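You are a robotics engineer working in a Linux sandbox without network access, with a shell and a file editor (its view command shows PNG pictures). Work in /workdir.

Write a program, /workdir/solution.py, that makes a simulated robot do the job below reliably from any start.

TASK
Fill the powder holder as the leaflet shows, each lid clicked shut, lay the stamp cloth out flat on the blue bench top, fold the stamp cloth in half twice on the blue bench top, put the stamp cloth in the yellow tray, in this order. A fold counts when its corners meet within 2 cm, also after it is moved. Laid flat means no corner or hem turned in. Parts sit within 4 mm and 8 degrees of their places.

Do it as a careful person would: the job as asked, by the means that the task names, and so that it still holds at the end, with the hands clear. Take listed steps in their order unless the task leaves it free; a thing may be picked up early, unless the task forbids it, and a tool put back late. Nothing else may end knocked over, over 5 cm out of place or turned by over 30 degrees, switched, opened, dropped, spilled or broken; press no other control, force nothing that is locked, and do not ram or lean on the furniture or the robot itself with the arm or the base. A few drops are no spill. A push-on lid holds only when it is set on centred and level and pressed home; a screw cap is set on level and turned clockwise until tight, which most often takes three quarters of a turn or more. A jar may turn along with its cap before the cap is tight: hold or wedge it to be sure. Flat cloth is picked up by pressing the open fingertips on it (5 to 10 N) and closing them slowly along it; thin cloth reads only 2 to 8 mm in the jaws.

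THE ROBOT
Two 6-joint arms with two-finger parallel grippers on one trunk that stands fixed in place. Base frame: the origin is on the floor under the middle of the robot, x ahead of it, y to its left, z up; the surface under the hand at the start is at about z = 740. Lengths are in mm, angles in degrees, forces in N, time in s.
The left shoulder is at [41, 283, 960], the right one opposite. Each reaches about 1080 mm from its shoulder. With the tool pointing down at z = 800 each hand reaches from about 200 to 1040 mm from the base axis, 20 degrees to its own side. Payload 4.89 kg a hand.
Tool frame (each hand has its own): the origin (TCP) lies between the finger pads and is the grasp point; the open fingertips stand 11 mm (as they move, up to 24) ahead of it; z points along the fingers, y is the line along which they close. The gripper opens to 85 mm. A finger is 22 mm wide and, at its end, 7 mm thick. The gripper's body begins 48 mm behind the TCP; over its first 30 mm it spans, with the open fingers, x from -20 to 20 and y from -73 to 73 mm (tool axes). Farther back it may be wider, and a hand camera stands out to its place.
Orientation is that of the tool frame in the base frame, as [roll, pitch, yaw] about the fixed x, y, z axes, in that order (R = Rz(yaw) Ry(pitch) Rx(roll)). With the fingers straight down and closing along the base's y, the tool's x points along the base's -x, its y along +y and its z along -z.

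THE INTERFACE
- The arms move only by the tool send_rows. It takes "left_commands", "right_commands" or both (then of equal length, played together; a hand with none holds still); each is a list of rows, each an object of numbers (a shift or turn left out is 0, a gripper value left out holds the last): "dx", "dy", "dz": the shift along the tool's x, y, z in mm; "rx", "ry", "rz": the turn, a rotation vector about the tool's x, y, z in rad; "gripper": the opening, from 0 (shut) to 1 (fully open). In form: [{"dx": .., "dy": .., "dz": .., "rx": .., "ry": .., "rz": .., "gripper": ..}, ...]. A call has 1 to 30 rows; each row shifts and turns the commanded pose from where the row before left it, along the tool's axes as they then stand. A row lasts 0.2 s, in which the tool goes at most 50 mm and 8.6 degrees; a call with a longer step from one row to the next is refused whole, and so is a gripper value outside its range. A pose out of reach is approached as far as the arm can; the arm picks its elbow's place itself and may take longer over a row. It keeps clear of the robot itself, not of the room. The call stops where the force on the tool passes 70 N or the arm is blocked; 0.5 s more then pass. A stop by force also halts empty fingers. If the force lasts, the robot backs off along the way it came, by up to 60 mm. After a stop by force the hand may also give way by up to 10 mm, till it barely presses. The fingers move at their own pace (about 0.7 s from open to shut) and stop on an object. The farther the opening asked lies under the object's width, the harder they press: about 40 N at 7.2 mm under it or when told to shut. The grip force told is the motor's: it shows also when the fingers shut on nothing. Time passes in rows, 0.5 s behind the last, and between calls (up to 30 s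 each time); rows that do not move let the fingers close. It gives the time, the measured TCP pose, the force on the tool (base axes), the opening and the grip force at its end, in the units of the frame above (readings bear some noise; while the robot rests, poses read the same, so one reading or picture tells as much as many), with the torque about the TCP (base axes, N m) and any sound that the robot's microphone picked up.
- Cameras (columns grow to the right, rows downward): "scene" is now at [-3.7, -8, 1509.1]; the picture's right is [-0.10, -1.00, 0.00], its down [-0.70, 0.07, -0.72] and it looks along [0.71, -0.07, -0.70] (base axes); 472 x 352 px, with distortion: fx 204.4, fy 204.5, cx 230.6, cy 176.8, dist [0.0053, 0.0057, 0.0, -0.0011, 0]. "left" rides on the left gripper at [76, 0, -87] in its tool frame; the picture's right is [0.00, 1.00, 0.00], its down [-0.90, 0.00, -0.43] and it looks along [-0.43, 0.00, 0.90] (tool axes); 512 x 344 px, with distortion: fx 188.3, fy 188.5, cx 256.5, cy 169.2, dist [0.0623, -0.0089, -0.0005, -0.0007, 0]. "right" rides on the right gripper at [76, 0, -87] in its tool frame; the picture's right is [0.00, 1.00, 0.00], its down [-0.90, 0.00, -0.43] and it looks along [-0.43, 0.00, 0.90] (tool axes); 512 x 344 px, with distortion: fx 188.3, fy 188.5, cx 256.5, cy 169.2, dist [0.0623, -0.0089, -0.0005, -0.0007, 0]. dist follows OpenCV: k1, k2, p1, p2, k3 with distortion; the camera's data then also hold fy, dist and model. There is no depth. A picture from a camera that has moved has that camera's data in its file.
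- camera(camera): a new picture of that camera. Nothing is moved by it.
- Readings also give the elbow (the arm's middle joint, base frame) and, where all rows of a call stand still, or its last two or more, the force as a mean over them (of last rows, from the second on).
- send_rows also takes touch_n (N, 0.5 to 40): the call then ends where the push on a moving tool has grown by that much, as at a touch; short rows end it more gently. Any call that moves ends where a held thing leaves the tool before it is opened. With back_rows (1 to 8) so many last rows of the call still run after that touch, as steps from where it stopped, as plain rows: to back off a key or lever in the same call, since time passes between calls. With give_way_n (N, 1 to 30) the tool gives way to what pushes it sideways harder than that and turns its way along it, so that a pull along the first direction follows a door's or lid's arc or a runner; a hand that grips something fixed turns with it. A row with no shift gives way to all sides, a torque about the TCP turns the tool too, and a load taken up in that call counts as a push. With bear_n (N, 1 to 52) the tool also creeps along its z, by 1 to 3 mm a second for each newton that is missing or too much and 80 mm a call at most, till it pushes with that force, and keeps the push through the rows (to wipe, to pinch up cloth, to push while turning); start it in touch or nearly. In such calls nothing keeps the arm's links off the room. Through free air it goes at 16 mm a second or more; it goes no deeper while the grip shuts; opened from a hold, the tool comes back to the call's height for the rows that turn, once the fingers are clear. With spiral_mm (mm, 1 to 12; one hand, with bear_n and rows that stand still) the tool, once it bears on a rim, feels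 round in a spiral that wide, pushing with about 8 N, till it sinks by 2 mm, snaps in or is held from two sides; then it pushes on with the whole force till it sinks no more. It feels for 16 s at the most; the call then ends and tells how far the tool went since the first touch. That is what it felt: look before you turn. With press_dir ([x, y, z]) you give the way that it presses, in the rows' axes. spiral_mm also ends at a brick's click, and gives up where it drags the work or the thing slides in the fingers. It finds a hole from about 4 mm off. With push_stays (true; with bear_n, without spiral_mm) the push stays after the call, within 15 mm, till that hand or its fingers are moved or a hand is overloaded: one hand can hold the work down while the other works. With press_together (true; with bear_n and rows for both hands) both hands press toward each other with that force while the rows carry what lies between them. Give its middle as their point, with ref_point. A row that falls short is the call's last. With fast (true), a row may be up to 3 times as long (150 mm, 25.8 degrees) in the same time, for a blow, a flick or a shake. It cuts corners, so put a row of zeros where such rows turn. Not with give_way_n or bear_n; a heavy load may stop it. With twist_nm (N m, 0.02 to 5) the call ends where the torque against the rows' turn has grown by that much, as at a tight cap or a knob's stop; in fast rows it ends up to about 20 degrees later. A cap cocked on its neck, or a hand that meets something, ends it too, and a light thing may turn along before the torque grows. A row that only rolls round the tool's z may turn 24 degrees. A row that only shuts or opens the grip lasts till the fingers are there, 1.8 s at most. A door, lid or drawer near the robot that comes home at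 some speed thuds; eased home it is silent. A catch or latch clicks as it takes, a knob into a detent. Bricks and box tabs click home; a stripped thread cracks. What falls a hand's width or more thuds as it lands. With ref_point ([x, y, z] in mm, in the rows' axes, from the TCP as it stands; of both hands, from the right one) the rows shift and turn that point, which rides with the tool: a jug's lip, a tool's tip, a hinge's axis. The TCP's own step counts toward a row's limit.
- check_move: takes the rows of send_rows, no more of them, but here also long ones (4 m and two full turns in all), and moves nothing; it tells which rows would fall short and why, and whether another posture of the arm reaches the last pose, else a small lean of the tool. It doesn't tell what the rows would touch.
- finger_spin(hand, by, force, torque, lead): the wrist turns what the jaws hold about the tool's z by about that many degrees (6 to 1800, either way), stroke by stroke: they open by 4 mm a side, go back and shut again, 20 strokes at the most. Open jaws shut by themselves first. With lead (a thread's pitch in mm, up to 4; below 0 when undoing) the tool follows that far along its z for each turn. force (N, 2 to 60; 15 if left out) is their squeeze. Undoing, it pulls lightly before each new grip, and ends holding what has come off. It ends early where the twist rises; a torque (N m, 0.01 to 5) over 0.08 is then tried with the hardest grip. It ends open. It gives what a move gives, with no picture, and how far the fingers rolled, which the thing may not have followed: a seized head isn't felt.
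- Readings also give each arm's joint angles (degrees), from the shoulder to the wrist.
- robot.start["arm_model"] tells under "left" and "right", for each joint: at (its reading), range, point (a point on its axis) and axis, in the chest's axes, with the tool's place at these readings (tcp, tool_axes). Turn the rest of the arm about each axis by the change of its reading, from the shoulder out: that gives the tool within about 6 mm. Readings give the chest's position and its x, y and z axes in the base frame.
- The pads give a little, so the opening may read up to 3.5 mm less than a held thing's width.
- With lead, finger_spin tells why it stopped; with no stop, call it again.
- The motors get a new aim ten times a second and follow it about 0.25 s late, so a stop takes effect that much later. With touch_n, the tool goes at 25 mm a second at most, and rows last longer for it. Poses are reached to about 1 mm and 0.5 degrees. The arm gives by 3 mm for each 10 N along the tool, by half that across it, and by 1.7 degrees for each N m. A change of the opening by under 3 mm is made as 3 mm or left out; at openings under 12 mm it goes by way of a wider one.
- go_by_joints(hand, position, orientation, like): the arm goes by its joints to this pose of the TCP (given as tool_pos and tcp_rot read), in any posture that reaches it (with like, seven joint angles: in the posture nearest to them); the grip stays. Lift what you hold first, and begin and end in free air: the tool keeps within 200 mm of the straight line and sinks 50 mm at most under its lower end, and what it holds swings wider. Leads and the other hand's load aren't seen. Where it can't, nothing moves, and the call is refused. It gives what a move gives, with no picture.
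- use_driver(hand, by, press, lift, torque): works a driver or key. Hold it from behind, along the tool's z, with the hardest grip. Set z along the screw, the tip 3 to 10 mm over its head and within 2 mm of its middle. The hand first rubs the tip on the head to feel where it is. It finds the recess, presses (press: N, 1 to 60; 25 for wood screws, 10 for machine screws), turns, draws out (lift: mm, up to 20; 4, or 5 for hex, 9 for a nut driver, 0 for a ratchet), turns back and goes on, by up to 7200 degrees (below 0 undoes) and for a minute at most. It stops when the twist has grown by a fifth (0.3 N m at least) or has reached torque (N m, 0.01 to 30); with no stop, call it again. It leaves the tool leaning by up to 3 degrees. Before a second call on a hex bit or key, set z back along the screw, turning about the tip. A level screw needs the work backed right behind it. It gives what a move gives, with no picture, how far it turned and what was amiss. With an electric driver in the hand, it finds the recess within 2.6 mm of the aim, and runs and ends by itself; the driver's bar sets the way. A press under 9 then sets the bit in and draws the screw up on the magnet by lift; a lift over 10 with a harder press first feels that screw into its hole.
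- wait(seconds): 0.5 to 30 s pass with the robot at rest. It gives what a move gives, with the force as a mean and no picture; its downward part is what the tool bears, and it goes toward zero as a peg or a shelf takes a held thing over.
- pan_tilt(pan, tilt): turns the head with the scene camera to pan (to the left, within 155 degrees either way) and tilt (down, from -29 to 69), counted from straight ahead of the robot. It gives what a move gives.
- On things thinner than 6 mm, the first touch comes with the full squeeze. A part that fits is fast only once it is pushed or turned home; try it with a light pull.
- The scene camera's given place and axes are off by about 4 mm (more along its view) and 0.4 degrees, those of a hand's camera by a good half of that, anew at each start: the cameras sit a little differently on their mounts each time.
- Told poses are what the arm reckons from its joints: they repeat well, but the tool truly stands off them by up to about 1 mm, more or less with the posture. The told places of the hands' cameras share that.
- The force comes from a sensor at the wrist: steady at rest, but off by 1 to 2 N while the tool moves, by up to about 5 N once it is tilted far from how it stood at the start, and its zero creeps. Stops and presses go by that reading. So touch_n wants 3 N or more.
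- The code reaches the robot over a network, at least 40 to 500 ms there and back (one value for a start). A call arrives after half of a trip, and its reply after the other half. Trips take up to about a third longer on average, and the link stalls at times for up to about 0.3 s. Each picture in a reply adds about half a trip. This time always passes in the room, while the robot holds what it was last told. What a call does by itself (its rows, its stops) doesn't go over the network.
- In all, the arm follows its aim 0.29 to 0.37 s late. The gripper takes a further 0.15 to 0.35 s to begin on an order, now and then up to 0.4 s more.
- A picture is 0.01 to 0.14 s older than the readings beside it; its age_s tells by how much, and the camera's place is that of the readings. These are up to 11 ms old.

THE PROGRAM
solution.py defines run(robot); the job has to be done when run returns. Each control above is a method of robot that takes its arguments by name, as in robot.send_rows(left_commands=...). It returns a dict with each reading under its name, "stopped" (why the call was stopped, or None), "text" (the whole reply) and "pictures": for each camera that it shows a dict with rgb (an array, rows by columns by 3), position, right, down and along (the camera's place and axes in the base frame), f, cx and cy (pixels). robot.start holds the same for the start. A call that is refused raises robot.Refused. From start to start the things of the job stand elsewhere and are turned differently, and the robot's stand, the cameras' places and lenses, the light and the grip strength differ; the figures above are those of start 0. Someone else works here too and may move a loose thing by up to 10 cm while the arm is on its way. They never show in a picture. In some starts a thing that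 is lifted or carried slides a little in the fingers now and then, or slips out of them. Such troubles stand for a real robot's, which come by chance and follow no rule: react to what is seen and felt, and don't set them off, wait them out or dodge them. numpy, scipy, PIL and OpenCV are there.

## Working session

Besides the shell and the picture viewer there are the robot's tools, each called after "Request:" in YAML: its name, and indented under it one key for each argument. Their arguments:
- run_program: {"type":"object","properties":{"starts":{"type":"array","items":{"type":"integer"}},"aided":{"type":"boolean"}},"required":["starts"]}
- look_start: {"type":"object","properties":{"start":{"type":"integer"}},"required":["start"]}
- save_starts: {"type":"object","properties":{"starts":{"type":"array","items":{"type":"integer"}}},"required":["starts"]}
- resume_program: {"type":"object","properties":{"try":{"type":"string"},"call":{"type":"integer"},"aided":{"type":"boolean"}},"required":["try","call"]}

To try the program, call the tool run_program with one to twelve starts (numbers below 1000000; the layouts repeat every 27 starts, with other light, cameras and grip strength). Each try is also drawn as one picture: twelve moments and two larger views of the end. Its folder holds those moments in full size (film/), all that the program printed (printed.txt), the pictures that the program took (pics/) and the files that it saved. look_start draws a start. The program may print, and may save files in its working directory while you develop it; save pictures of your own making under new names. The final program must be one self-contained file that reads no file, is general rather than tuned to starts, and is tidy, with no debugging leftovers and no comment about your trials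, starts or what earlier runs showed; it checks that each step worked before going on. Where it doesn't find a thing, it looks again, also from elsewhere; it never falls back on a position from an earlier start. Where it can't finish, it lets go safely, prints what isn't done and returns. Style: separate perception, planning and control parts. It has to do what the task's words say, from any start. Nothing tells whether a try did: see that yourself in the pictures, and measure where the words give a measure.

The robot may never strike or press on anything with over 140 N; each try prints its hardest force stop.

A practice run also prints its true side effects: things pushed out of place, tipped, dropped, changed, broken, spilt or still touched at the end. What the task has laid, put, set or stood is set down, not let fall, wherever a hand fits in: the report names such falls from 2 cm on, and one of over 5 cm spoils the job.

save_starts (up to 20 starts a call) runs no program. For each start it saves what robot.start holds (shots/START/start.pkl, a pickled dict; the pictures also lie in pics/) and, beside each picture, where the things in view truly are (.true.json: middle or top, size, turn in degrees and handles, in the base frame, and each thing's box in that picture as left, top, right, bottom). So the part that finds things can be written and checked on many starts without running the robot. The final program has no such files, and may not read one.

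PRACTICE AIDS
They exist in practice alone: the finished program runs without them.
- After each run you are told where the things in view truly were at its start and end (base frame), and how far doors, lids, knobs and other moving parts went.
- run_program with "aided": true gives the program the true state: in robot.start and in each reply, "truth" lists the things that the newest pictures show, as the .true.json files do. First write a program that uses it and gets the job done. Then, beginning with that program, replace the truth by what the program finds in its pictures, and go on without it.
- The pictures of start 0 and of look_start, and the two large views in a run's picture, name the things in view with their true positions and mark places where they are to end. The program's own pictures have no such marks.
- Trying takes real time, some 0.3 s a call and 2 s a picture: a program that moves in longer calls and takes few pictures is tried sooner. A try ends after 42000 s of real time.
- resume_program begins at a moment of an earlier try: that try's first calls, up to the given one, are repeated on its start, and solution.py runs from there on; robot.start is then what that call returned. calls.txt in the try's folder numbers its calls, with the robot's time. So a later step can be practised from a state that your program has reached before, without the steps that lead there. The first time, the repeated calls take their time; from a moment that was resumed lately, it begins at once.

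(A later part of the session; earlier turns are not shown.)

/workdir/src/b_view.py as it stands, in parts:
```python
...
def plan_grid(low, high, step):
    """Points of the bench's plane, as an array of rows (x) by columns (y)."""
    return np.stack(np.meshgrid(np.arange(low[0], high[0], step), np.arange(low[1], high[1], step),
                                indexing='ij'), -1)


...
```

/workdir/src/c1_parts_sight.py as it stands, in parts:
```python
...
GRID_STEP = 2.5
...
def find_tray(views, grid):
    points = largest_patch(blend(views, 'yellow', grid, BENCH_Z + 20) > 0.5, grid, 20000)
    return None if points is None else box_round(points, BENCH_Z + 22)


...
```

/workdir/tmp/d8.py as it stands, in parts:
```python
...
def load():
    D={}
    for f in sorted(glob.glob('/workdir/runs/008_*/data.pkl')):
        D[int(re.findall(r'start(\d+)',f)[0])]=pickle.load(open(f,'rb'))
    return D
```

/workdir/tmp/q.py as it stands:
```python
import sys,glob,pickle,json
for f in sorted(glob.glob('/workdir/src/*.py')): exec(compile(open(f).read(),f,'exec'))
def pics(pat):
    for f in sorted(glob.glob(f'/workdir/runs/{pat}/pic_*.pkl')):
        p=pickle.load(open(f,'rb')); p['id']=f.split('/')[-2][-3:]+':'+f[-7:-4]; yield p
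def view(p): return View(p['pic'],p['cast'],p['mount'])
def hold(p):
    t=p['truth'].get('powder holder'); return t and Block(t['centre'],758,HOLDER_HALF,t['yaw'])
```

```bash
cd /workdir && cat src/e_body.py src/c3_world.py src/d1_space.py
```

```text
# ======================================================================================
# Control: the arms.
# ======================================================================================

def other(hand):
    return HANDS[hand == 'left']


class Trouble(Exception):
    """A step that did not go as planned."""


class Body:
    """Moves the hands along poses of the base frame, and takes their pictures."""

    def __init__(self, robot):
        self.robot = robot
        self.state = robot.start
        self.cast = dict.fromkeys(HANDS)
        self.mount = {}
        self.heard = ''

    def pose(self, hand):
        axes = Rotation.from_euler('xyz', self.state[hand + '_tcp_rot'], degrees=True).as_matrix()
        return unwound(hand, pose_from(self.state[hand + '_tool_pos'], axes))

    def width(self, hand):
        return self.state[hand + '_width']

    def force(self, hand):
        return np.array(self.state[hand + '_contact_force'])

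    def look(self, hand):
        view = View(self.robot.camera(camera=hand)['pictures'][hand], self.cast[hand], self.mount.get(hand))
        self.cast[hand] = view.cast
        return view

    def send(self, rows, **options):
        """Plays rows for one or both hands; tells whether they ran to their end."""
        for k in range(0, len(next(iter(rows.values()))), 30):
            self.state = self.robot.send_rows(**{h + '_commands': r[k:k + 30] for h, r in rows.items()}, **options)
            self.heard += str(self.state.get('heard') or '')
            if self.state['stopped'] or 'out of reach' in self.state['text']:
                return False
        return True

    def go(self, paths, grip=None, step=45.0, swing=8.0, **options):
        """Takes each hand through its poses, the hands keeping time; tells whether they arrived."""
        tracks = {h: np.vstack([self.pose(h), unwound(h, np.atleast_2d(p))]) for h, p in paths.items()}
        legs = [np.diff(track, axis=0) for track in tracks.values()]
        lengths = [np.maximum(np.linalg.norm(leg[:, :3], axis=1) / step, np.linalg.norm(leg[:, 3:], axis=1) / swing)
                   for leg in legs]
        counts = np.ceil(np.max(lengths, 0)).astype(int).clip(1)
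        rows = {}
        for hand, track in tracks.items():
            poses = np.vstack([track[0]] + [np.linspace(a, b, n + 1)[1:] for a, b, n in zip(track, track[1:], counts)])
            axes = axes_of(poses)
            shifts = np.einsum('nji,nj->ni', axes[:-1], np.diff(poses[:, :3], axis=0))
            turns = Rotation.from_matrix(axes[:-1].transpose(0, 2, 1) @ axes[1:]).as_rotvec()
            rows[hand] = [dict(zip(('dx', 'dy', 'dz', 'rx', 'ry', 'rz'), row))
                          for row in np.hstack([shifts, turns]).tolist()]
            if grip is not None:
                rows[hand][0]['gripper'] = grip / OPEN
        if swing > 8.5 or step > 49:
            options['fast'] = True
        return self.send(rows, **options)

    def grip(self, hands, *openings, before=0, **options):
        """Sets the fingers to the openings in turn, after `before` rows at rest."""
        rows = [{'dz': 0.0}] * before + [{'gripper': opening / OPEN} for opening in openings] + [{'dz': 0.0}]
        return self.send({hand: rows for hand in hands}, **options)

    def bear_down(self, hand, force, **options):
        """Presses straight down with that force, from a touch."""
        down = axes_of(self.pose(hand)).T @ -UP
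        return self.send({hand: [{'dz': 0.0}] * 8}, bear_n=force, press_dir=down.tolist(), **options)

    def travel(self, goals, blocks, grip=None, height=TRAVEL_Z, load=()):
        """Takes the hands to their goals, together where there is room for that, else in turn."""
        routes = {hand: route(hand, self.pose(hand), goal, max(self.width(hand), grip or 0), blocks, height, load)
                  for hand, goal in goals.items()}
        if any(poses is None for poses in routes.values()):
            raise Trouble('there is no free way for the hand')
        for stages in ([HANDS], [HANDS[:1], HANDS[1:]], [HANDS[1:], HANDS[:1]]):
            now = {hand: self.pose(hand) for hand in HANDS}
            least = min(15, hands_apart(*now.values()) - 1)
            for stage in stages:
                ways = {h: traced(routes[h]) if h in stage and h in routes else now[h][None] for h in HANDS}
                if hands_apart(*ways.values(), opening=60).min() < least:
                    break
                now = {hand: ways[hand][-1] for hand in HANDS}
            else:
                for paths in ({h: routes[h][1:] for h in stage if h in routes} for stage in stages):
                    if paths and not self.go(paths, grip, *((36, 8) if load else (60, 18))):
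                        raise Trouble('the hand was stopped on its way')
                return
        raise Trouble("the hands are in each other's way")

    def parked(self, hand):
        """A pose out of the other hand's way."""
        return np.array([*PARKED[hand], np.clip(self.pose(hand)[3], -120, 120), 0, 0])

    def go_alone(self, hand, goal, blocks, grip=None, height=TRAVEL_Z):
        """Takes one hand to its goal and the other out of its way."""
        self.travel({hand: goal, other(hand): self.parked(other(hand))}, blocks, grip, height)


# ======================================================================================
# Perception: all that is known of the bench.
# ======================================================================================

class World:
    """Where things stand: `loose` holds the parts on the bench, `placed` those in the holder,
    and `unshut` the lids among these that have not yet clicked."""

    def __init__(self):
        self.bench = self.grid = self.front = self.holder = self.tray = self.heap = None
        self.leaflet, self.loose, self.placed, self.unshut = [], {}, [], []

    def update(self, views):
        """Takes in a survey of the bench; gives the names of the things that it does not show."""
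        if self.bench is None:
            self.bench = find_bench(views)
            if self.bench is None:
                return ['bench']
            self.grid = plan_grid(self.bench[0] + 10, self.bench[1] - 10, GRID_STEP)
            self.front = self.bench[0, 0] + EDGE_ROUNDING
        self.leaflet = find_leaflet(views, self.grid) or self.leaflet
        self.tray = find_tray(views, self.grid) or self.tray
        self.heap = find_heap(views, self.grid)
        holder = find_holder(views, self.grid, self.placed)
        self.holder = holder or self.holder
        wanted = [part for part in PARTS if part not in self.placed]
        self.loose = find_parts(views, self.grid, wanted, [b for b in (holder, self.tray, *self.leaflet[:1]) if b])
        things = {'holder': holder, 'tray': self.tray, 'cloth': self.heap}
        return [name for name in things if things[name] is None] + [p.name for p in wanted if p not in self.loose]

    def seat(self, part):
        """The middle of the part's foot when it is in its place."""
        return at_height(self.holder.at(HOLES[part.hole]), part.seat)

    def surroundings(self, without=None):
        """All that stands on the bench but the holder."""
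        parts = [Block(place, BENCH_Z + part.height, radius=part.width / 2 + 1)
                 for part, place in self.loose.items() if part != without]
        return parts + self.leaflet + [block for block in (self.tray, self.heap) if block]

    def contents(self, without=None):
        """The parts in the holder, but for those that share a hole with the part `without`."""
        return [Block(self.seat(part), part.seat + part.height + 1, radius=max(part.width / 2, part.disc + 1))
                for part in self.placed if without is None or part.hole != without.hole]

    def blocks(self, without=None):
        return self.surroundings(without) + self.contents(without) + [self.holder] * bool(self.holder)

    def room(self, blocks):
        """A function that gives, for points, their distances from these blocks and from the bench's edges."""
        gaps = np.min([block.gap(self.grid) for block in blocks], 0)

        def room_at(points):
            cells = np.rint((points - self.grid[0, 0]) / GRID_STEP).astype(int).clip(0, np.array(gaps.shape) - 1)
            edges = np.minimum(points - self.bench[0], self.bench[1] - points).min(-1) - 10
            return np.stack([gaps[cells[..., 0], cells[..., 1]], edges], -1)

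        return room_at


# ======================================================================================
# Planning: free space and routes.
# ======================================================================================

PARKED = {hand: np.array([570.0, 490.0 * SIDE[hand], 930.0]) for hand in HANDS}
TRAVEL_Z = 860.0


def hand_balls(hand, poses, opening, load=()):
    """Balls that cover the fingers, palm, camera, wrist and load at these poses: their centres and radii."""
    tip, half = tip_ahead(opening), opening / 2
    right_half = [(x, half + 3.5, tip - 4, 4.5) for x in (-7, 0, 7)] + [(x, half + 5, tip - 16, 6) for x in (-6, 6)]
    right_half += [(0, half + 9, tip - 32, 12), (0, half + 14, tip - 50, 16), (0, 40 + half / 3, -60, 21),
                   (0, 22, -68, 22), (76, 32, -94, 21)]
    balls = np.array(right_half + [(x, -y, z, r) for x, y, z, r in right_half] + [
        (76, 0, -94, 21), (46, 0, -112, 22), (0, 0, -112, 42), (0, 0, -158, 43), (0, 0, -200, 50), (0, 0, -242, 58),
        *load])
    poses = np.asarray(poses, float)
    centres = poses[..., None, :3] + balls[:, :3] @ np.swapaxes(axes_of(poses), -1, -2)
    return np.concatenate([centres, arm_posture(hand, poses)[3][..., None, :]], -2), np.append(balls[:, 3], 60)


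def clearance(hand, poses, opening, blocks, load=()):
    """How near the hand comes to the blocks, or its body to the bench, at each pose."""
    centres, radii = hand_balls(hand, poses, opening, load)
    distance = np.where(radii > 10, centres[..., 2] - BENCH_Z, np.inf)
    for block in blocks:
        distance = np.minimum(distance, block.distance(centres))
    return (distance - radii).min(-1)


def hands_apart(left, right, opening=OPEN):
    """How near the two hands come to each other at each pair of poses."""
    (a, a_radii), (b, b_radii) = hand_balls('left', left, opening), hand_balls('right', right, opening)
    distance = np.linalg.norm(a[..., :, None, :] - b[..., None, :, :], axis=-1)
    return (distance - a_radii[:, None] - b_radii).min((-1, -2))


def traced(poses, count=10):
    """Evenly spaced poses along each leg of a path."""
    return np.concatenate([np.linspace(a, b, count) for a, b in zip(poses, poses[1:])])


def drawn_in(hand, pose):
    """The pose, moved toward the shoulder as far as it takes for the arm to stretch there."""
    poses = pose + np.append(unit([60.0, 420.0 * SIDE[hand]] - pose[:2]), np.zeros(4)) * np.arange(0, 90, 3)[:, None]
    return poses[(arm_posture(hand, poses)[0] < 809).argmax()]


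def route(hand, start, goal, opening, blocks, height, load=()):
    """Six poses that lead from start to goal, as low as the height and the blocks allow; None if none are found."""
    goal = unwound(hand, goal)
    wanted = min(8.0, clearance(hand, goal, opening, blocks, load) - 1)
    for z in height + np.arange(0, 130, 14):
        up, over = (drawn_in(hand, shifted(pose, dz=max(z - pose[2], 0))) for pose in (start, goal))
        inward = np.append(unit(PARKED[hand][:2] * [0.1, 0.9] - (up + over)[:2] / 2), np.zeros(4))
        for pull, shares in itertools.product((0, 60, 130, 220, 330), ((0.33, 0.67), (0, 1), (0, 0), (1, 1))):
            vias = up + (over - up) * np.array([[0.33] * 3 + [shares[0]] * 3, [0.67] * 3 + [shares[1]] * 3]) + inward * pull
            poses = traced([up, *vias, over], 18)
            if within_reach(hand, poses, -3).all() and clearance(hand, poses, opening, blocks, load).min() > wanted:
                return np.array([start, up, *vias, over, goal])
    return None
```

```bash
cd /workdir && cat > tmp/t1.py <<'E'
exec(open('/workdir/tmp/q.py').read())
for s in (608,610,611,613,615):
    P=list(pics(f'018_start{s}'))
    grid=plan_grid((610,-700),(1130,600),GRID_STEP)
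    for p in P[-14:]:
        t=p['truth'].get('yellow tray')
        if not t or abs(p['pic']['position'][1]-t['centre'][1])>90: continue
        tr=find_tray([view(p)],grid)
        print(s,p['id'],np.round(p['pic']['position']),tr and ((tr.centre-t['centre'][:2]).round(1),round(tr.turn),tr.half.round()), t['yaw'], t.get('size'))
E
python3 tmp/t1.py; grep -n "def find_tray" -A22 src/c1_parts_sight.py; python3 - <<'E'
import pickle,glob
p=pickle.load(open(sorted(glob.glob('/workdir/runs/018_start610/pic_*.pkl'))[-1],'rb')); print(p['truth']['stamp cloth']); print(p['truth'].get('cloth tray'))
E
```

```text
608 608:062 [ 637. -382. 1128.] None -95.0 [200.0, 210.0, 22.0]
610 610:058 [ 682. -372. 1127.] (array([-1.2, -1.9]), 176, array([103.,  97.])) -93.0 [200.0, 210.0, 22.0]
610 610:060 [ 686. -373. 1128.] (array([ 0. , -1.1]), 177, array([102.,  98.])) -93.0 [200.0, 210.0, 22.0]
611 611:065 [ 696. -382. 1129.] None -125.0 [200.0, 210.0, 22.0]
611 611:068 [ 624. -400. 1117.] (array([-0.5, -3.8]), 145, array([103.,  96.])) -125.0 [200.0, 210.0, 22.0]
613 613:067 [ 819. -442. 1128.] (array([2.7, 0.1]), 25, array([104.,  98.])) -65.0 [200.0, 210.0, 22.0]
613 613:069 [ 822. -442. 1128.] (array([3.1, 0.7]), 26, array([103.,  98.])) -65.0 [200.0, 210.0, 22.0]
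615 615:070 [ 709. -439. 1128.] (array([ 2.2, -2. ]), 173, array([103.,  98.])) -97.0 [200.0, 210.0, 22.0]
112:def find_tray(views, grid):
113-    points = largest_patch(blend(views, 'yellow', grid, BENCH_Z + 20) > 0.5, grid, 20000)
114-    return None if points is None else box_round(points, BENCH_Z + 22)
115-
116-
117-def find_heap(views, grid):
118-    points = largest_patch(blend(views, 'purple', grid, BENCH_Z + 6) > 0.35, grid, 4000)
119-    return None if points is None else Heap(points, BENCH_Z + 30)
120-
121-
122-def find_holder(views, grid, placed):
123-    """The holder with the placed parts, as a block that is turned from its first hole toward its last; or None."""
124-    wood = blend(views, 'wood', grid, HOLDER_Z)
125-    marks = [(wood, HOLDER_RIM[::3] * [0.97, 0.87]), (-wood, HOLDER_RIM[::3] * [1.05, 1.22])]
126-    marks += [(0.3 * disc_scores(views, colour, DOT_RADIUS, grid, HOLDER_Z).clip(0), dot[None])
127-              for dot, colour in zip(DOTS, DOT_COLOURS)]
128-    marks += [(0.2 * disc_scores(views, part.colour, part.disc, grid, part.seat + part.height), HOLES[[part.hole]])
129-              for part in placed]
130-
131-    def best(centres, turns):
132-        scores = sum(ndimage.map_coordinates(image, np.moveaxis(
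133-            (centres[:, None, None] + turned(points, turns[:, None]) - grid[0, 0]) / GRID_STEP, -1, 0), order=1).mean(-1)
134-            for image, points in marks)
{'name': 'stamp cloth', 'centre': [741.0, -370.0, 750.0], 'corners': [[676.0, -307.0, 758.0], [668.0, -424.0, 754.0], [813.0, -438.0, 746.0], [822.0, -322.0, 755.0]], 'top_z': 767.0, 'own_corners': [[675.0, -310.0, 758.0], [684.0, -309.0, 759.0], [683.0, -304.0, 754.0], [676.0, -307.0, 758.0]], 'lies_open': 0.26}
{'name': 'cloth tray', 'top': [773.0, -371.0, 744.0], 'size': [194.0, 204.0], 'yaw': -93.0}
```

```bash
cd /workdir && for s in 606 609; do echo == $s; sed '/CLOTH line/,$d' runs/018_start$s/log.txt | cut -c1-220; done; grep -h '   !' runs/018_start*/log.txt | cut -c1-200
```

```text
== 606
survey [] pic 6 front 600.5 worst 8
mount right [2.37, 2.37, -6.36, -0.08, 0.03, 0.48]
holder [934.0, -97.0] 58 [-1.0, -0.7] cost 2.8 t 68
holder [934.0, -97.0] 58 [-1.0, -0.7] cost 2.8 t 68
108 champagne jar r-0 err[-1.2, -1.6] w41.4 T[0.1, 0.3, 11.1] B10[1.3, 0.5, -0.3] seen 1.00
142 white jar r28 err[-0.9, -2.1] w41.4 T[0.1, 0.2, 12.7] B10[-0.7, -0.0, 12.2] B10[-1.0, -0.1, 0.8] seen 1.00
172 teal jar r20 err[-0.0, -1.9] w42.2 T[-0.1, -0.1, -0.4] seen 1.00
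208 ruby jar r20 err[-0.0, -1.8] w42.2 T[0.7, 0.0, 10.7] B10[0.6, 0.3, -1.1] seen 1.00
239 gold lid r10 err[0.5, -1.8] w44.1 T[0.0, -0.3, 1.7] seen 1.00
mount left [0.36, -0.35, 1.65, 0.11, -0.11, -0.01]
295 white lid l28 err[1.1, -0.4] w44.5 T[-0.3, 0.4, 1.7] seen 1.00 pressed snap
335 teal lid l28 err[1.7, -1.4] w44.1 T[0.4, 0.7, 1.5] seen 1.00 pressed snap
374 red lid r20 err[0.0, -1.8] w44.1 T[-0.3, -0.8, 1.5] seen 0.99 pressed snap
405 dabber r28 err[0.3, -2.2] w22.0 T[0.2, 0.4, 10.9] B10[0.2, 0.4, -0.9] seen 1.00
430 brush l-0 err[-1.4, 0.1] w28.1
475 brush r44 err[0.1, -3.7] w25.8 T[-0.9, 0.6, 12.2] B10[-0.9, 0.4, 12.0] B10[-0.4, -0.6, -0.6] seen 1.00
holder [1016.0, -104.0] 75 [-1.3, -1.2] cost 0.0 t 499
holder [1016.0, -104.0] 75 [-1.3, -1.2] cost 0.0 t 499
== 609
survey [] pic 6 front 600.5 worst 6
mount right [2.07, 1.21, -2.35, 0.03, 0.21, 0.2]
holder [935.0, -128.0] 126 [-2.5, 2.3] cost 2.9 t 58
holder [935.0, -128.0] 126 [-2.5, 2.3] cost 2.9 t 58
90 champagne jar r20 err[-1.1, 1.5] w41.9 T[0.1, 0.0, 0.1] seen 1.00
117 white jar r20 err[-1.8, 1.5] w41.5 T[-0.0, -0.3, 0.3] seen 1.00
143 teal jar r20 err[-1.3, 3.2] w41.5 T[0.6, 0.6, -0.4] seen 1.00
mount left [2.29, 1.34, -3.94, -0.32, 0.0, 0.07]
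   ! 172.1 stopped in row 7 (left hand): the held thing left the tool; the commanded pose is now the measured one []
   TROUBLE ('the hand was stopped on its way',) ruby jar l20 err[-0.2, 1.3] w41.5 pic 26
survey [] pic 32 front 600.5 worst 6
213 ruby jar l20 err[-0.9, 1.8] w41.5 T[-0.3, -0.2, 0.3] seen 1.00
231 gold lid l-0 err[-0.8, 1.5] w44.0
269 gold lid r20 err[-1.6, 2.3] w44.3 T[0.1, 0.6, 1.4] seen 1.00 pressed snap
303 white lid r20 err[-1.3, 1.7] w44.3 T[0.6, 0.5, 7.1] B10[1.0, 0.5, 1.7] seen 1.00 pressed snap
336 teal lid r10 err[-0.8, 2.3] w44.0 T[0.2, -0.3, 1.8] seen 0.99 pressed snap
369 red lid l20 err[0.2, 1.2] w44.3 T[0.1, -0.1, 1.9] seen 0.99 pressed snap
395 dabber r10 err[-1.6, 3.2] w22.0 T[0.5, 0.2, -0.3] seen 1.00
419 brush l10 err[-0.6, 1.0] w29.1 T[0.2, -0.1, 0.0] seen 1.00
   TROUBLE ('something is in the way of the fingers',)  pic 55
survey [] pic 61 front 600.5 worst 0
holder [978.0, -406.0] 126 [-2.5, 1.4] cost 0.0 t 470
holder [978.0, -406.0] 126 [-2.5, 1.4] cost 0.0 t 470
   ! 172.1 stopped in row 7 (left hand): the held thing left the tool; the commanded pose is now the measured one []
```

```bash
cd /workdir && cat src/f_holder.py
```

```text
# ======================================================================================
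# Control: looking round, and filling the holder.
# ======================================================================================

SURVEYS = (  # poses of the left hand, which the right hand mirrors
    ((700, 400, 1030, 0, 0), (690, 140, 1030, 0, 0), (800, 140, 1030, 0, 15)),
    ((820, 330, 1000, 0, 15), (760, 160, 960, 0, 10), (720, 270, 980, 0, 0), (740, 520, 1000, 0, 5)))


def survey(body, world, needed=None):
    """Looks over the bench, and again from elsewhere if that does not show all that is needed."""
    for stations in SURVEYS:
        views = []
        for x, y, z, yaw, lean in stations:
            body.travel({hand: [x, y * SIDE[hand], z, yaw, lean, 0] for hand in HANDS}, world.blocks(), OPEN)
            views += [body.look(hand) for hand in HANDS]
        missing = [name for name in world.update(views) if needed is None or name in needed]
        if not missing:
            break
    return missing


class HolderWork:
    """Puts the parts into the holder, and the holder out of the cloth's way."""

    def __init__(self, body, world):
        self.body, self.world = body, world
        self.calibrations = dict.fromkeys(HANDS, 0)
        self.tries = collections.Counter()

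    def rise(self, part):
        """How much higher the camera stands for a part, so that each new try has a new view."""
        return 16.0 * ((self.tries[part] - 1) % 3)

    def calibrate(self, hand):
        """Finds how the hand's camera sits, once the hand can look at the holder from all round."""
        body, world = self.body, self.world
        if hand in body.mount or self.calibrations[hand] == 2:
            return
        dots = at_height(world.holder.at(DOTS[1:5]), HOLDER_Z)
        target = dots[arm_posture(hand, pose_with(np.zeros(3), dots, 0))[0].argmin()]
        low, high = (look_poses(hand, target, z, world.blocks()) for z in (SIGHT_Z, SIGHT_Z + 75))
        if not len(high) or not len(low) or np.ptp(low[:, 3]) < 140:
            return
        yaws = np.linspace(max(low[0, 3], low[-1, 3] - 270), low[-1, 3], 4)
        views = []
        for poses, yaw in list(zip((low, high, high, low), yaws))[::1 if body.pose(hand)[3] < yaws.mean() else -1]:
            body.go_alone(hand, poses[np.abs(poses[:, 3] - yaw).argmin()], world.blocks(), OPEN)
            views.append(body.look(hand))
        self.calibrations[hand] += 1
        mount = fit_mount(views, world.holder)
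        if mount is None:
            raise Trouble('the holder is not where it was')
        body.mount[hand] = mount

    def sight_holder(self, hand, near):
        """Finds the holder's exact place in a new picture; tells whether it shows where it was."""
        holder = fit_holder(self.body.look(hand), self.world.holder, near[:2])
        self.world.holder = holder or self.world.holder
        return holder is not None

    def look_at_holder(self, hand, near):
        """Sights the holder near a pose, from a second place too if need be."""
        body, world = self.body, self.world
        dots = at_height(world.holder.at(DOTS), HOLDER_Z)
        order = np.argsort(np.linalg.norm(dots - near[:3], axis=1) + [200, 0, 0, 0, 0, 200])
        stations = (look_poses(hand, dots[k], SIGHT_Z + rise, world.blocks()) for k, rise in zip(order, (20, 50) * 3))
        for poses in itertools.islice(filter(len, stations), 3):
            body.go_alone(hand, poses[np.linalg.norm((poses - near)[:, 3:], axis=1).argmin()], world.blocks(), OPEN)
            if self.sight_holder(hand, near):
                return
        raise Trouble('the holder is not where it was')

    def close_on(self, hand, pose, opening, width, depth):
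        """Lowers the open fingers by `depth` round a thing of that width, and grips it."""
        body = self.body
        body.travel({hand: shifted(pose, dz=depth + 25)}, self.world.blocks(), opening, pose[2] + depth + 25)
        body.go({hand: shifted(pose, dz=depth + 4)})
        if not body.go({hand: pose}, touch_n=5) and body.pose(hand)[2] > pose[2] + 2:
            raise Trouble('something is in the way of the fingers')
        body.grip([hand], 0)
        if not width - 8 < body.width(hand) < width + 8:
            raise Trouble('the fingers missed')

    def release(self, hand, opening, rise):
        self.body.grip([hand], opening)
        self.body.go({hand: [shifted(self.body.pose(hand), dz=z) for z in (8, 24, rise)]})

    def slide(self, cost_of, least_gain):
        """Slides the holder to where the cost is lower; tells whether it stays because that is not worth it."""
        body, world = self.body, self.world
        slide = plan_slide(world, cost_of, least_gain)
        if slide is None:
            return True
        hand, before = slide.hand, world.holder
        self.calibrate(hand)
        self.look_at_holder(hand, slide.poses[0])
        first = slide.poses[0].copy()
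        first[:2] = world.holder.at(turned(first[:2] - before.centre, -before.turn))
        first[3] += world.holder.turn - before.turn
        self.close_on(hand, first, slide.opening, slide.width, 14)
        arrived = body.go({hand: slide.poses[1:]}, step=14, swing=4)
        world.holder = slide.goal
        self.release(hand, slide.opening, 60)
        if not arrived:
            raise Trouble('the holder does not slide')
        self.look_at_holder(hand, body.pose(hand))
        return False

    def pick(self, part, carry, end):
        """Sights a part, picks it up for a carry to `end`, and gives that carry as it then is."""
        body, world, hand = self.body, self.world, carry.hand
        self.calibrate(hand)
        top = at_height(world.loose[part], BENCH_Z + part.height)
        body.go_alone(hand, drawn_in(hand, sight_pose(carry.pick, top, SIGHT_Z + self.rise(part))),
                      world.blocks(), OPEN, SIGHT_Z)
        view = body.look(hand)
        for near, place in world.loose.items():
            if np.linalg.norm(place - top[:2]) < 120:
                found = fit_disc(view, near.colour, near.disc, place, BENCH_Z + near.height, 16)
                if found is None and near == part:
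                    raise Trouble(f'the {part.name} is not where it was')
                world.loose[near] = place if found is None else found
        carry = plan_carry(part, at_height(world.loose[part], BENCH_Z), end, world.blocks(part), [hand])
        if carry is None:
            raise Trouble(f'there is no room round the {part.name}')
        self.close_on(hand, carry.pick, part.width + 13, part.width, part.height - part.hold)
        return carry

    def bring(self, part, carry, goal):
        """Carries the held part to a pose, no higher than it has to."""
        hand, load = carry.hand, load_balls(part, carry.pick)
        blocks = self.world.blocks(part) + self.world.contents()
        self.body.go({hand: [shifted(self.body.pose(hand), dz=z) for z in (4, 10)]})
        self.body.travel({hand: goal}, blocks, None, carry.pick[2] + 14, load)

    def set_down(self, part, carry, pose):
        self.bring(part, carry, shifted(pose, dz=14))
        self.body.go({carry.hand: shifted(pose, dz=-3)}, touch_n=4)
        self.release(carry.hand, part.width + 12, part.height + 15)

    def insert(self, part, carry):
        """Takes the held part to its hole, or a lid to its jar, and feels it home."""
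        body, world, hand = self.body, self.world, carry.hand
        self.bring(part, carry, hole_sight(world, part, carry, self.rise(part)))
        if not self.sight_holder(hand, world.seat(part)):
            raise Trouble('the holder is not where it was')
        pose = seated_pose(world, part, carry)
        entry = 8 if part in LIDS else HOLDER_Z - part.seat
        if not body.go({hand: [np.maximum(pose, [-np.inf, -np.inf, body.pose(hand)[2], *[-np.inf] * 3]),
                               shifted(pose, dz=entry + 14), shifted(pose, dz=entry + 5)]}, step=20):
            raise Trouble(f'the {part.name} was stopped on its way')
        body.heard = ''
        body.go({hand: shifted(pose, dz=-3)}, touch_n=4)
        for options in ({}, {'spiral_mm': 5}, {'spiral_mm': 8}, None):
            if body.pose(hand)[2] < pose[2] + 4 or 'snap' in body.heard:
                return
            if options is not None:
                body.bear_down(hand, 10, **options)
        raise Trouble(f'the {part.name} does not go in')

    def put_in(self, part, carry):
        body, world, hand = self.body, self.world, carry.hand
        carry = self.pick(part, carry, world.seat(part))
        try:
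            self.insert(part, carry)
        except Trouble:
            if body.width(hand) > part.width - 8:
                self.set_down(part, carry, carry.pick)
            raise
        world.holder.centre += (body.pose(hand) - seated_pose(world, part, carry))[:2]
        self.release(hand, part.width + 6, part.height + 15)
        del world.loose[part]
        world.placed.append(part)
        top = world.seat(part) + UP * part.height
        body.travel({hand: drawn_in(hand, sight_pose(carry.place, top, top[2] + 100, 20))}, world.blocks(), OPEN, SIGHT_Z)
        if not shows_at(body.look(hand), part, world.seat(part)):
            world.placed.remove(part)
            raise Trouble(f'the {part.name} is not in its place')
        if part in LIDS and 'snap' not in body.heard:
            world.unshut.append(part)
            self.press_shut(part, hand, carry.place)

    def press_shut(self, lid, hand, like):
        """Presses on a seated lid with the shut fingers, turned like the given pose, until it clicks."""
        body, world = self.body, self.world
        pose = pose_with([11.0 * np.sign(round(like[4])), 0, tip_ahead(0)], world.seat(lid) + UP * lid.height, *like[3:5])
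        body.go_alone(hand, shifted(pose, dz=30), world.blocks(), 0, SIGHT_Z)
        body.heard = ''
        body.go({hand: shifted(pose, dz=-4)}, touch_n=5)
        for force in (32, 42, 52):
            if 'snap' not in body.heard:
                body.bear_down(hand, force)
        body.go({hand: shifted(pose, dz=30)})
        if 'snap' not in body.heard:
            raise Trouble(f'the {lid.name} does not click shut')
        world.unshut.remove(lid)

    def shut_again(self, lid):
        carry = plan_carry(lid, self.world.seat(lid), self.world.seat(lid), self.world.blocks(lid))
        if carry is None:
            raise Trouble(f'the {lid.name} is out of reach')
        self.look_at_holder(carry.hand, carry.place)
        self.press_shut(lid, carry.hand, carry.place)

    def advance(self, part):
        """Puts a part in its place, or else nearer to it; tells whether it is in place for good."""
        world = self.world
        self.tries[part] += 1
        if part in world.unshut:
            self.shut_again(part)
            return True
        carry = plan_carry(part, at_height(world.loose[part], BENCH_Z), world.seat(part), world.blocks(part))
        cost = carry.cost if carry else np.inf
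        relay = plan_relay(world, part, cost - RELAY_COST) if cost > LEAN_COSTS[5] else None
        if relay:
            carry, spot = relay
            carry = self.pick(part, carry, spot)
            self.set_down(part, carry, carry.place)
            world.loose[part] = spot[:2]
        elif carry:
            self.put_in(part, carry)
        elif self.slide(filling_cost(world), 0.1):
            raise Trouble(f'the {part.name} is out of reach')
        return part in world.placed
```

```bash
cd /workdir && grep -E ' lid [lr].* seen' runs/01[678]_start*/log.txt | grep -v 'pressed snap$' | cut -c1-200; echo; grep -E ' lid [lr].* seen' runs/01[678]_start*/log.txt | wc -l; grep -E '\*' runs/01[678]_start*/log.txt | cut -c1-160 | head; ls runs/018_start606/ | grep -v pkl | tr '\n' ' '; cat runs/018_start606/printed.txt | head
```

```text
runs/016_start541/log.txt:194 gold lid l-0 err[0.3, -0.9] w43.9 T[0.3, 0.6, 6.9] B22[-0.3, -0.8, -0.5]* seen [0.6, -1.0]
runs/016_start541/log.txt:276 teal lid l20 err[1.1, -0.7] w44.6 T[0.5, 0.1, 7.3] B22[0.7, -2.0, -0.2]* seen [0.8, -0.2]
runs/016_start542/log.txt:356 red lid l20 err[-2.3, -0.5] w44.4 T[-0.1, -0.4, 7.6] B22[-0.4, 1.9, -0.1]* seen [-0.9, 1.5]
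runs/016_start543/log.txt:434 red lid l-0 err[-0.5, -0.0] w44.4 T[0.2, 0.3, 8.7] B22[1.1, -1.9, 2.3] seen [-0.0, -1.4]
runs/016_start544/log.txt:406 red lid r20 err[-0.8, 0.6] w44.4 T[-0.3, 0.3, 7.7] B22[-0.5, 0.4, -0.7]* seen [-0.6, 0.8]
runs/016_start546/log.txt:460 red lid l28 err[1.4, -1.0] w44.3 T[0.1, -0.4, 8.7] B22[-0.6, -1.3, 0.9]* seen [-0.4, 0.2]
runs/016_start555/log.txt:387 white lid r20 err[-0.8, 1.7] w43.9 T[0.4, -0.8, 6.6] B22[0.4, -0.3, 0.2]* seen [0.5, 0.8]
runs/016_start555/log.txt:420 teal lid r20 err[1.0, 1.5] w44.5 T[-0.2, -0.0, 7.2] B22[1.2, -0.8, 0.1]* seen [-0.1, 0.8]
runs/016_start556/log.txt:414 red lid l20 err[0.9, 1.6] w43.9 T[0.2, 0.3, 8.7] B22[-1.1, -2.1, 0.1]* seen [-0.7, -0.6]
runs/016_start561/log.txt:314 teal lid l20 err[-0.5, -0.5] w43.5 T[0.2, 0.5, 7.2] B22[0.3, -0.2, 0.5]* seen [-0.6, -0.9]
runs/017_start595/log.txt:296 white lid l-0 err[0.4, 0.8] w43.6 T[0.4, -0.6, 7.1] B10[1.0, -0.5, 0.3]* seen 1.00
runs/017_start596/log.txt:231 gold lid r-0 err[0.4, -0.9] w44.4 T[0.4, 0.3, 5.2]* seen 1.00
runs/018_start606/log.txt:239 gold lid r10 err[0.5, -1.8] w44.1 T[0.0, -0.3, 1.7] seen 1.00
runs/018_start615/log.txt:195 gold lid r10 err[1.8, -0.9] w43.9 T[-0.2, -0.2, 5.5]* seen 1.00

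137
runs/016_start541/log.txt:194 gold lid l-0 err[0.3, -0.9] w43.9 T[0.3, 0.6, 6.9] B22[-0.3, -0.8, -0.5]* seen [0.6, -1.0]
runs/016_start541/log.txt:276 teal lid l20 err[1.1, -0.7] w44.6 T[0.5, 0.1, 7.3] B22[0.7, -2.0, -0.2]* seen [0.8, -0.2]
runs/016_start542/log.txt:356 red lid l20 err[-2.3, -0.5] w44.4 T[-0.1, -0.4, 7.6] B22[-0.4, 1.9, -0.1]* seen [-0.9, 1.5]
runs/016_start542/log.txt:    r = f(self, *a, **k); after(self, r, *a, **k); return r
runs/016_start544/log.txt:406 red lid r20 err[-0.8, 0.6] w44.4 T[-0.3, 0.3, 7.7] B22[-0.5, 0.4, -0.7]* seen [-0.6, 0.8]
runs/016_start546/log.txt:460 red lid l28 err[1.4, -1.0] w44.3 T[0.1, -0.4, 8.7] B22[-0.6, -1.3, 0.9]* seen [-0.4, 0.2]
runs/016_start551/log.txt:    r = f(self, *a, **k); after(self, r, *a, **k); return r
runs/016_start551/log.txt:    r = f(self, *a, **k); after(self, r, *a, **k); return r
runs/016_start551/log.txt:    r = f(self, *a, **k); after(self, r, *a, **k); return r
runs/016_start552/log.txt:    r = f(self, *a, **k); after(self, r, *a, **k); return r
```

```bash
cd /workdir && python3 - <<'E'
exec(open('/workdir/tmp/q.py').read())
for p in pics('018_start606'):
    t=p['truth']
    if 200<p['clock']<520 or p['clock']>1000: print(p['id'],round(p['clock'],1),p['hand'],[ (k[:5],v['centre']) for k,v in t.items() if k in('gold jar lid','champagne powder jar')])
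E
awk '$2>205 && $2<245' runs/018_start606/calls.txt | tr '\n' ';'
```

```text
606:024 208.1 right [('champ', [862.0, -203.0, 762.0]), ('gold ', [703.0, 208.0, 746.0])]
606:025 211.6 right [('champ', [862.0, -203.0, 762.0]), ('gold ', [703.0, 208.0, 746.0])]
606:026 228.4 right [('champ', [862.0, -203.0, 762.0]), ('gold ', [904.0, -263.0, 807.0])]
606:027 238.6 right [('champ', [862.0, -203.0, 762.0]), ('gold ', [862.0, -203.0, 779.0])]
606:028 243.4 left [('champ', [862.0, -203.0, 762.0]), ('gold ', [862.0, -203.0, 779.0])]
606:029 246.1 left [('champ', [862.0, -203.0, 762.0]), ('gold ', [862.0, -203.0, 779.0])]
606:030 252.1 left [('champ', [862.0, -203.0, 762.0]), ('gold ', [862.0, -203.0, 779.0])]
606:031 254.8 left [('champ', [862.0, -203.0, 762.0]), ('gold ', [862.0, -203.0, 779.0])]
606:032 261.1 left [('champ', [862.0, -203.0, 762.0]), ('gold ', [862.0, -203.0, 779.0])]
606:033 275.4 left [('champ', [862.0, -203.0, 762.0]), ('gold ', [862.0, -203.0, 779.0])]
606:034 285.1 left [('champ', [862.0, -203.0, 762.0]), ('gold ', [861.0, -203.0, 779.0])]
606:035 300.8 left [('champ', [862.0, -203.0, 762.0]), ('gold ', [861.0, -203.0, 779.0])]
606:036 314.8 left [('champ', [862.0, -203.0, 762.0]), ('gold ', [861.0, -203.0, 779.0])]
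606:037 324.9 left [('champ', [862.0, -203.0, 762.0]), ('gold ', [861.0, -203.0, 779.0])]
606:038 339.1 right [('champ', [862.0, -203.0, 762.0]), ('gold ', [861.0, -203.0, 779.0])]
606:039 353.0 right [('champ', [862.0, -203.0, 762.0]), ('gold ', [861.0, -203.0, 779.0])]
606:040 363.6 right [('champ', [862.0, -203.0, 762.0]), ('gold ', [861.0, -203.0, 779.0])]
606:041 376.4 right [('champ', [862.0, -203.0, 762.0]), ('gold ', [861.0, -203.0, 779.0])]
606:042 390.3 right [('champ', [862.0, -203.0, 762.0]), ('gold ', [861.0, -203.0, 779.0])]
606:043 405.0 right [('champ', [862.0, -203.0, 762.0]), ('gold ', [862.0, -202.0, 779.0])]
606:044 411.5 left [('champ', [862.0, -203.0, 762.0]), ('gold ', [862.0, -202.0, 779.0])]
606:045 438.8 right [('champ', [862.0, -203.0, 762.0]), ('gold ', [862.0, -202.0, 779.0])]
606:046 455.1 right [('champ', [862.0, -203.0, 762.0]), ('gold ', [862.0, -202.0, 779.0])]
606:047 474.9 right [('champ', [862.0, -202.0, 762.0]), ('gold ', [862.0, -202.0, 779.0])]
606:048 481.2 right [('champ', [862.0, -202.0, 762.0]), ('gold ', [862.0, -202.0, 779.0])]
606:049 499.1 right [('champ', [975.0, -227.0, 762.0]), ('gold ', [975.0, -227.0, 779.0])]
606:050 503.7 right [('champ', [975.0, -227.0, 762.0]), ('gold ', [975.0, -227.0, 779.0])]
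606:067 1011.9 left [('champ', [975.0, -227.0, 762.0]), ('gold ', [975.0, -227.0, 779.0])]
90 206.1 s send_rows;91 208.1 s send_rows;92 208.5 s camera;93 211.6 s send_rows;94 212.0 s camera;95 215.0 s send_rows;96 216.3 s send_rows;97 217.9 s send_rows;98 220.3 s send_rows;99 221.7 s send_rows;100 228.4 s send_rows;101 228.8 s camera;102 231.4 s send_rows;103 233.2 s send_rows;104 235.0 s send_rows;105 236.6 s send_rows;106 238.6 s send_rows;107 239.1 s camera;108 243.4 s send_rows;109 243.9 s camera;
```

```bash
cd /workdir && cp src/g_cloth.py dev/g_cloth_018.py.txt && cat dev/ed.py dev/devtail.py dev/dry.sh && sed -n 1,75p src/c1_parts_sight.py && grep -n "CLOTH_SIZE\|CLOTH_LINE" src/*.py | cut -c1-150
```

```text
def sub(p,a,b):
    p='/workdir/src/'+p if '/' not in p else p
    s=open(p).read(); assert a in s,(p,a); open(p,'w').write(s.replace(a,b))

_run = run
def run(robot):
    try: _run(robot)
    except Exception:
        import traceback; log(traceback.format_exc())
    log('END real', time.time() - T0)
#!/bin/bash
# dry runs of several starts, two at a time, with terse output
cd /workdir; printf '%s\n' "$@" | xargs -P 2 -I{} sh -c 'OMP_NUM_THREADS=1 timeout ${TMO:-150} python3 dev/sim.py {} 1 > /tmp/o{}.txt 2>&1'
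for s in "$@"; do grep -v -E '^Trying|^$' /tmp/o$s.txt | tail -${N:-5} | cut -c1-170; grep -h -E "NOROUTE|TROUBLE|Error" /tmp/mock/start$s/log.txt | head -2 | cut -c1-200; done


# ======================================================================================
# Perception: the bench, the holder and the parts.
# ======================================================================================

# `disc` is the radius of the coloured top, `hold` how high the fingertips grip, `seat` the foot's height in place.
Part = collections.namedtuple('Part', 'name colour hole width height disc hold seat handle', defaults=[None])
POWDERS = (('champagne', 'gold'), ('white', 'white'), ('teal', 'teal'), ('ruby', 'red'))
JARS = [Part(f'{name} jar', colour, k, 42, 34, 17.5, 17, 745) for k, (name, colour) in enumerate(POWDERS)]
LIDS = [Part(f'{colour} lid', colour, k, 44.4, 13, 22, 2, 771) for k, (_, colour) in enumerate(POWDERS)]
TOOLS = [Part('dabber', 'white', 4, 22, 71, 8.5, 24, 745, 'violet'), Part('brush', 'brown', 5, 30, 72, 14, 20, 745, 'black')]
PARTS = JARS + LIDS + TOOLS  # in the leaflet's order

GRID_STEP = 2.5
EDGE_ROUNDING = 5.5
HOLDER_Z = 758.0
HOLDER_HALF = (161.0, 37.0)
HOLDER_RIM = HOLDER_HALF * np.concatenate([np.linspace(a, b, count, endpoint=False) for a, b, count in (
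    ((1, 1), (-1, 1), 28), ((-1, 1), (-1, -1), 8), ((-1, -1), (1, -1), 28), ((1, -1), (1, 1), 8))])
HOLES = np.array([[u, 6.0] for u in (-130, -72, -14, 44, 94, 137)])
DOTS = HOLES - [0, 33]
DOT_COLOURS = ('gold', 'paper', 'teal', 'red', 'violet', 'slate')
DOT_RADIUS = 6.5
LEAST_SCORE = 0.4


def blend(views, colour, grid, z, kernel=None):
    """The likeness to a colour over a grid at height z, as a mean of the views; filtered if a kernel is given."""
    points = at_height(grid, z)
    total, weights = 0.0, 1e-3
    for view in views:
        likeness, seen = view.sample(view.likeness(colour), points), np.float32(view.sees(points))
        if kernel is not None:
            likeness, seen = cv2.filter2D(likeness, -1, kernel), cv2.erode(seen, np.uint8(kernel > 0))
        weight = seen * ((view.origin[2] - z) / np.linalg.norm(points - view.origin, axis=-1)) ** 2
        total, weights = total + likeness * weight, weights + weight
    return total / np.maximum(weights, 0.25)


def disc_scores(views, colour, radius, grid, z):
    """How well a disc of that colour and radius fits at each point of the grid, up to 1."""
    step = grid[1, 0, 0] - grid[0, 0, 0]
    offsets = np.arange(-((radius + 9) // step), (radius + 9) // step + 1) * step
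    distance = np.hypot(offsets, offsets[:, None])
    disc, ring = distance < radius * 0.93, (distance > radius + 2) & (distance < radius + 8)
    return blend(views, colour, grid, z, np.float32(disc / disc.sum() - 0.7 * ring / ring.sum()))


def fit_disc(view, colour, radius, centre, z, reach):
    """The exact centre of a disc that lies within `reach` of `centre`; None if none shows there."""
    grid = plan_grid(centre - radius - reach - 9, centre + radius + reach + 10, 1.0)
    scores = disc_scores([view], colour, radius, grid, z) * (np.linalg.norm(grid - centre, axis=-1) < reach)
    if scores.max() < LEAST_SCORE:
        return None
    centre = grid[scores > scores.max() - 0.02].mean(0)
    ways, radii = heading(np.arange(0, 360, 7.5)), radius + np.arange(-4.5, 4.6, 0.25)
    terms = np.column_stack([ways, np.ones(len(ways))])
    for _ in range(2):
        rays = at_height(centre + ways[:, None] * radii[:, None], z)
        change = ndimage.gaussian_filter1d(view.sample(view.rgb, rays), 3, axis=1, order=1, mode='nearest')
        strength = np.linalg.norm(change, axis=-1)
        peak = np.maximum(strength - 0.7 * strength.max(1, keepdims=True), 1e-9)
        edges = peak @ radii / peak.sum(1) - radius
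        fit = optimize.least_squares(lambda x: terms @ x - edges, np.zeros(3), loss='cauchy', f_scale=0.4)
        centre = centre + fit.x[:2]
    return centre if np.median(np.abs(fit.fun)) < 0.7 and abs(fit.x[2]) < 2.6 else None


def largest_patch(mask, grid, least_area):
    """The grid's points in the largest patch of the mask, or None if that is too small."""
    labels, _ = ndimage.label(ndimage.binary_opening(mask, iterations=2))
    points = grid[labels == np.bincount(labels[labels > 0], minlength=2).argmax().clip(1)]
    return points if len(points) * (grid[1, 0, 0] - grid[0, 0, 0]) ** 2 > least_area else None

src/c2_cloth_sight.py:7:CLOTH_SIZE = np.array([298.0, 240.0])
src/c2_cloth_sight.py:20:        self.spread = moments['m00'] / CLOTH_SIZE.prod()
src/c2_cloth_sight.py:64:        return self.spread > 0.97 and self.gaps.max() < 11 and (self.sides > np.tile(CLOTH_SIZE, 2) - 7).all()
src/c2_cloth_sight.py:69:            excess = self.sides - np.tile(np.sort(CLOTH_SIZE * shares)[::-1], 2)
src/c2_cloth_sight.py:101:            short = CLOTH_SIZE - np.linalg.norm(stretch[-1])
src/d2_parts_plan.py:14:CLOTH_LINE = 10.0  # the y at which the cloth is best worked
src/d2_parts_plan.py:139:        inside = np.minimum(world.front + CLOTH_ROOM[0] - rim[..., 0], CLOTH_ROOM[1] - np.abs(rim[..., 1] - CLOTH_LINE))
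src/d3_cloth_plan.py:17:    lines = CLOTH_LINE + np.arange(-90, 130, 10)
src/d3_cloth_plan.py:18:    area = plan_grid((world.front, -165), (world.front + CLOTH_SIZE[0] + 20, 166), 15.0).reshape(-1, 2)
src/d3_cloth_plan.py:20:    return lines[np.argmax(np.minimum(room, 15) - 0.15 * np.abs(lines - CLOTH_LINE))]
src/d3_cloth_plan.py:25:    return CLOTH_SIZE[int(np.linalg.norm(ends[1] - ends[0]) > CLOTH_SIZE.mean())]
src/d3_cloth_plan.py:67:                                 (0, 20, -20, 40, -40, 65, -65, 90), CLOTH_SIZE[1] - 20))
src/d3_cloth_plan.py:75:                  [bearing(inward) + 90], (0, 20, -20, 45, -45, 90), CLOTH_SIZE[0])
src/g_cloth.py:164:                span = min(span + 100, CLOTH_SIZE[0])
```

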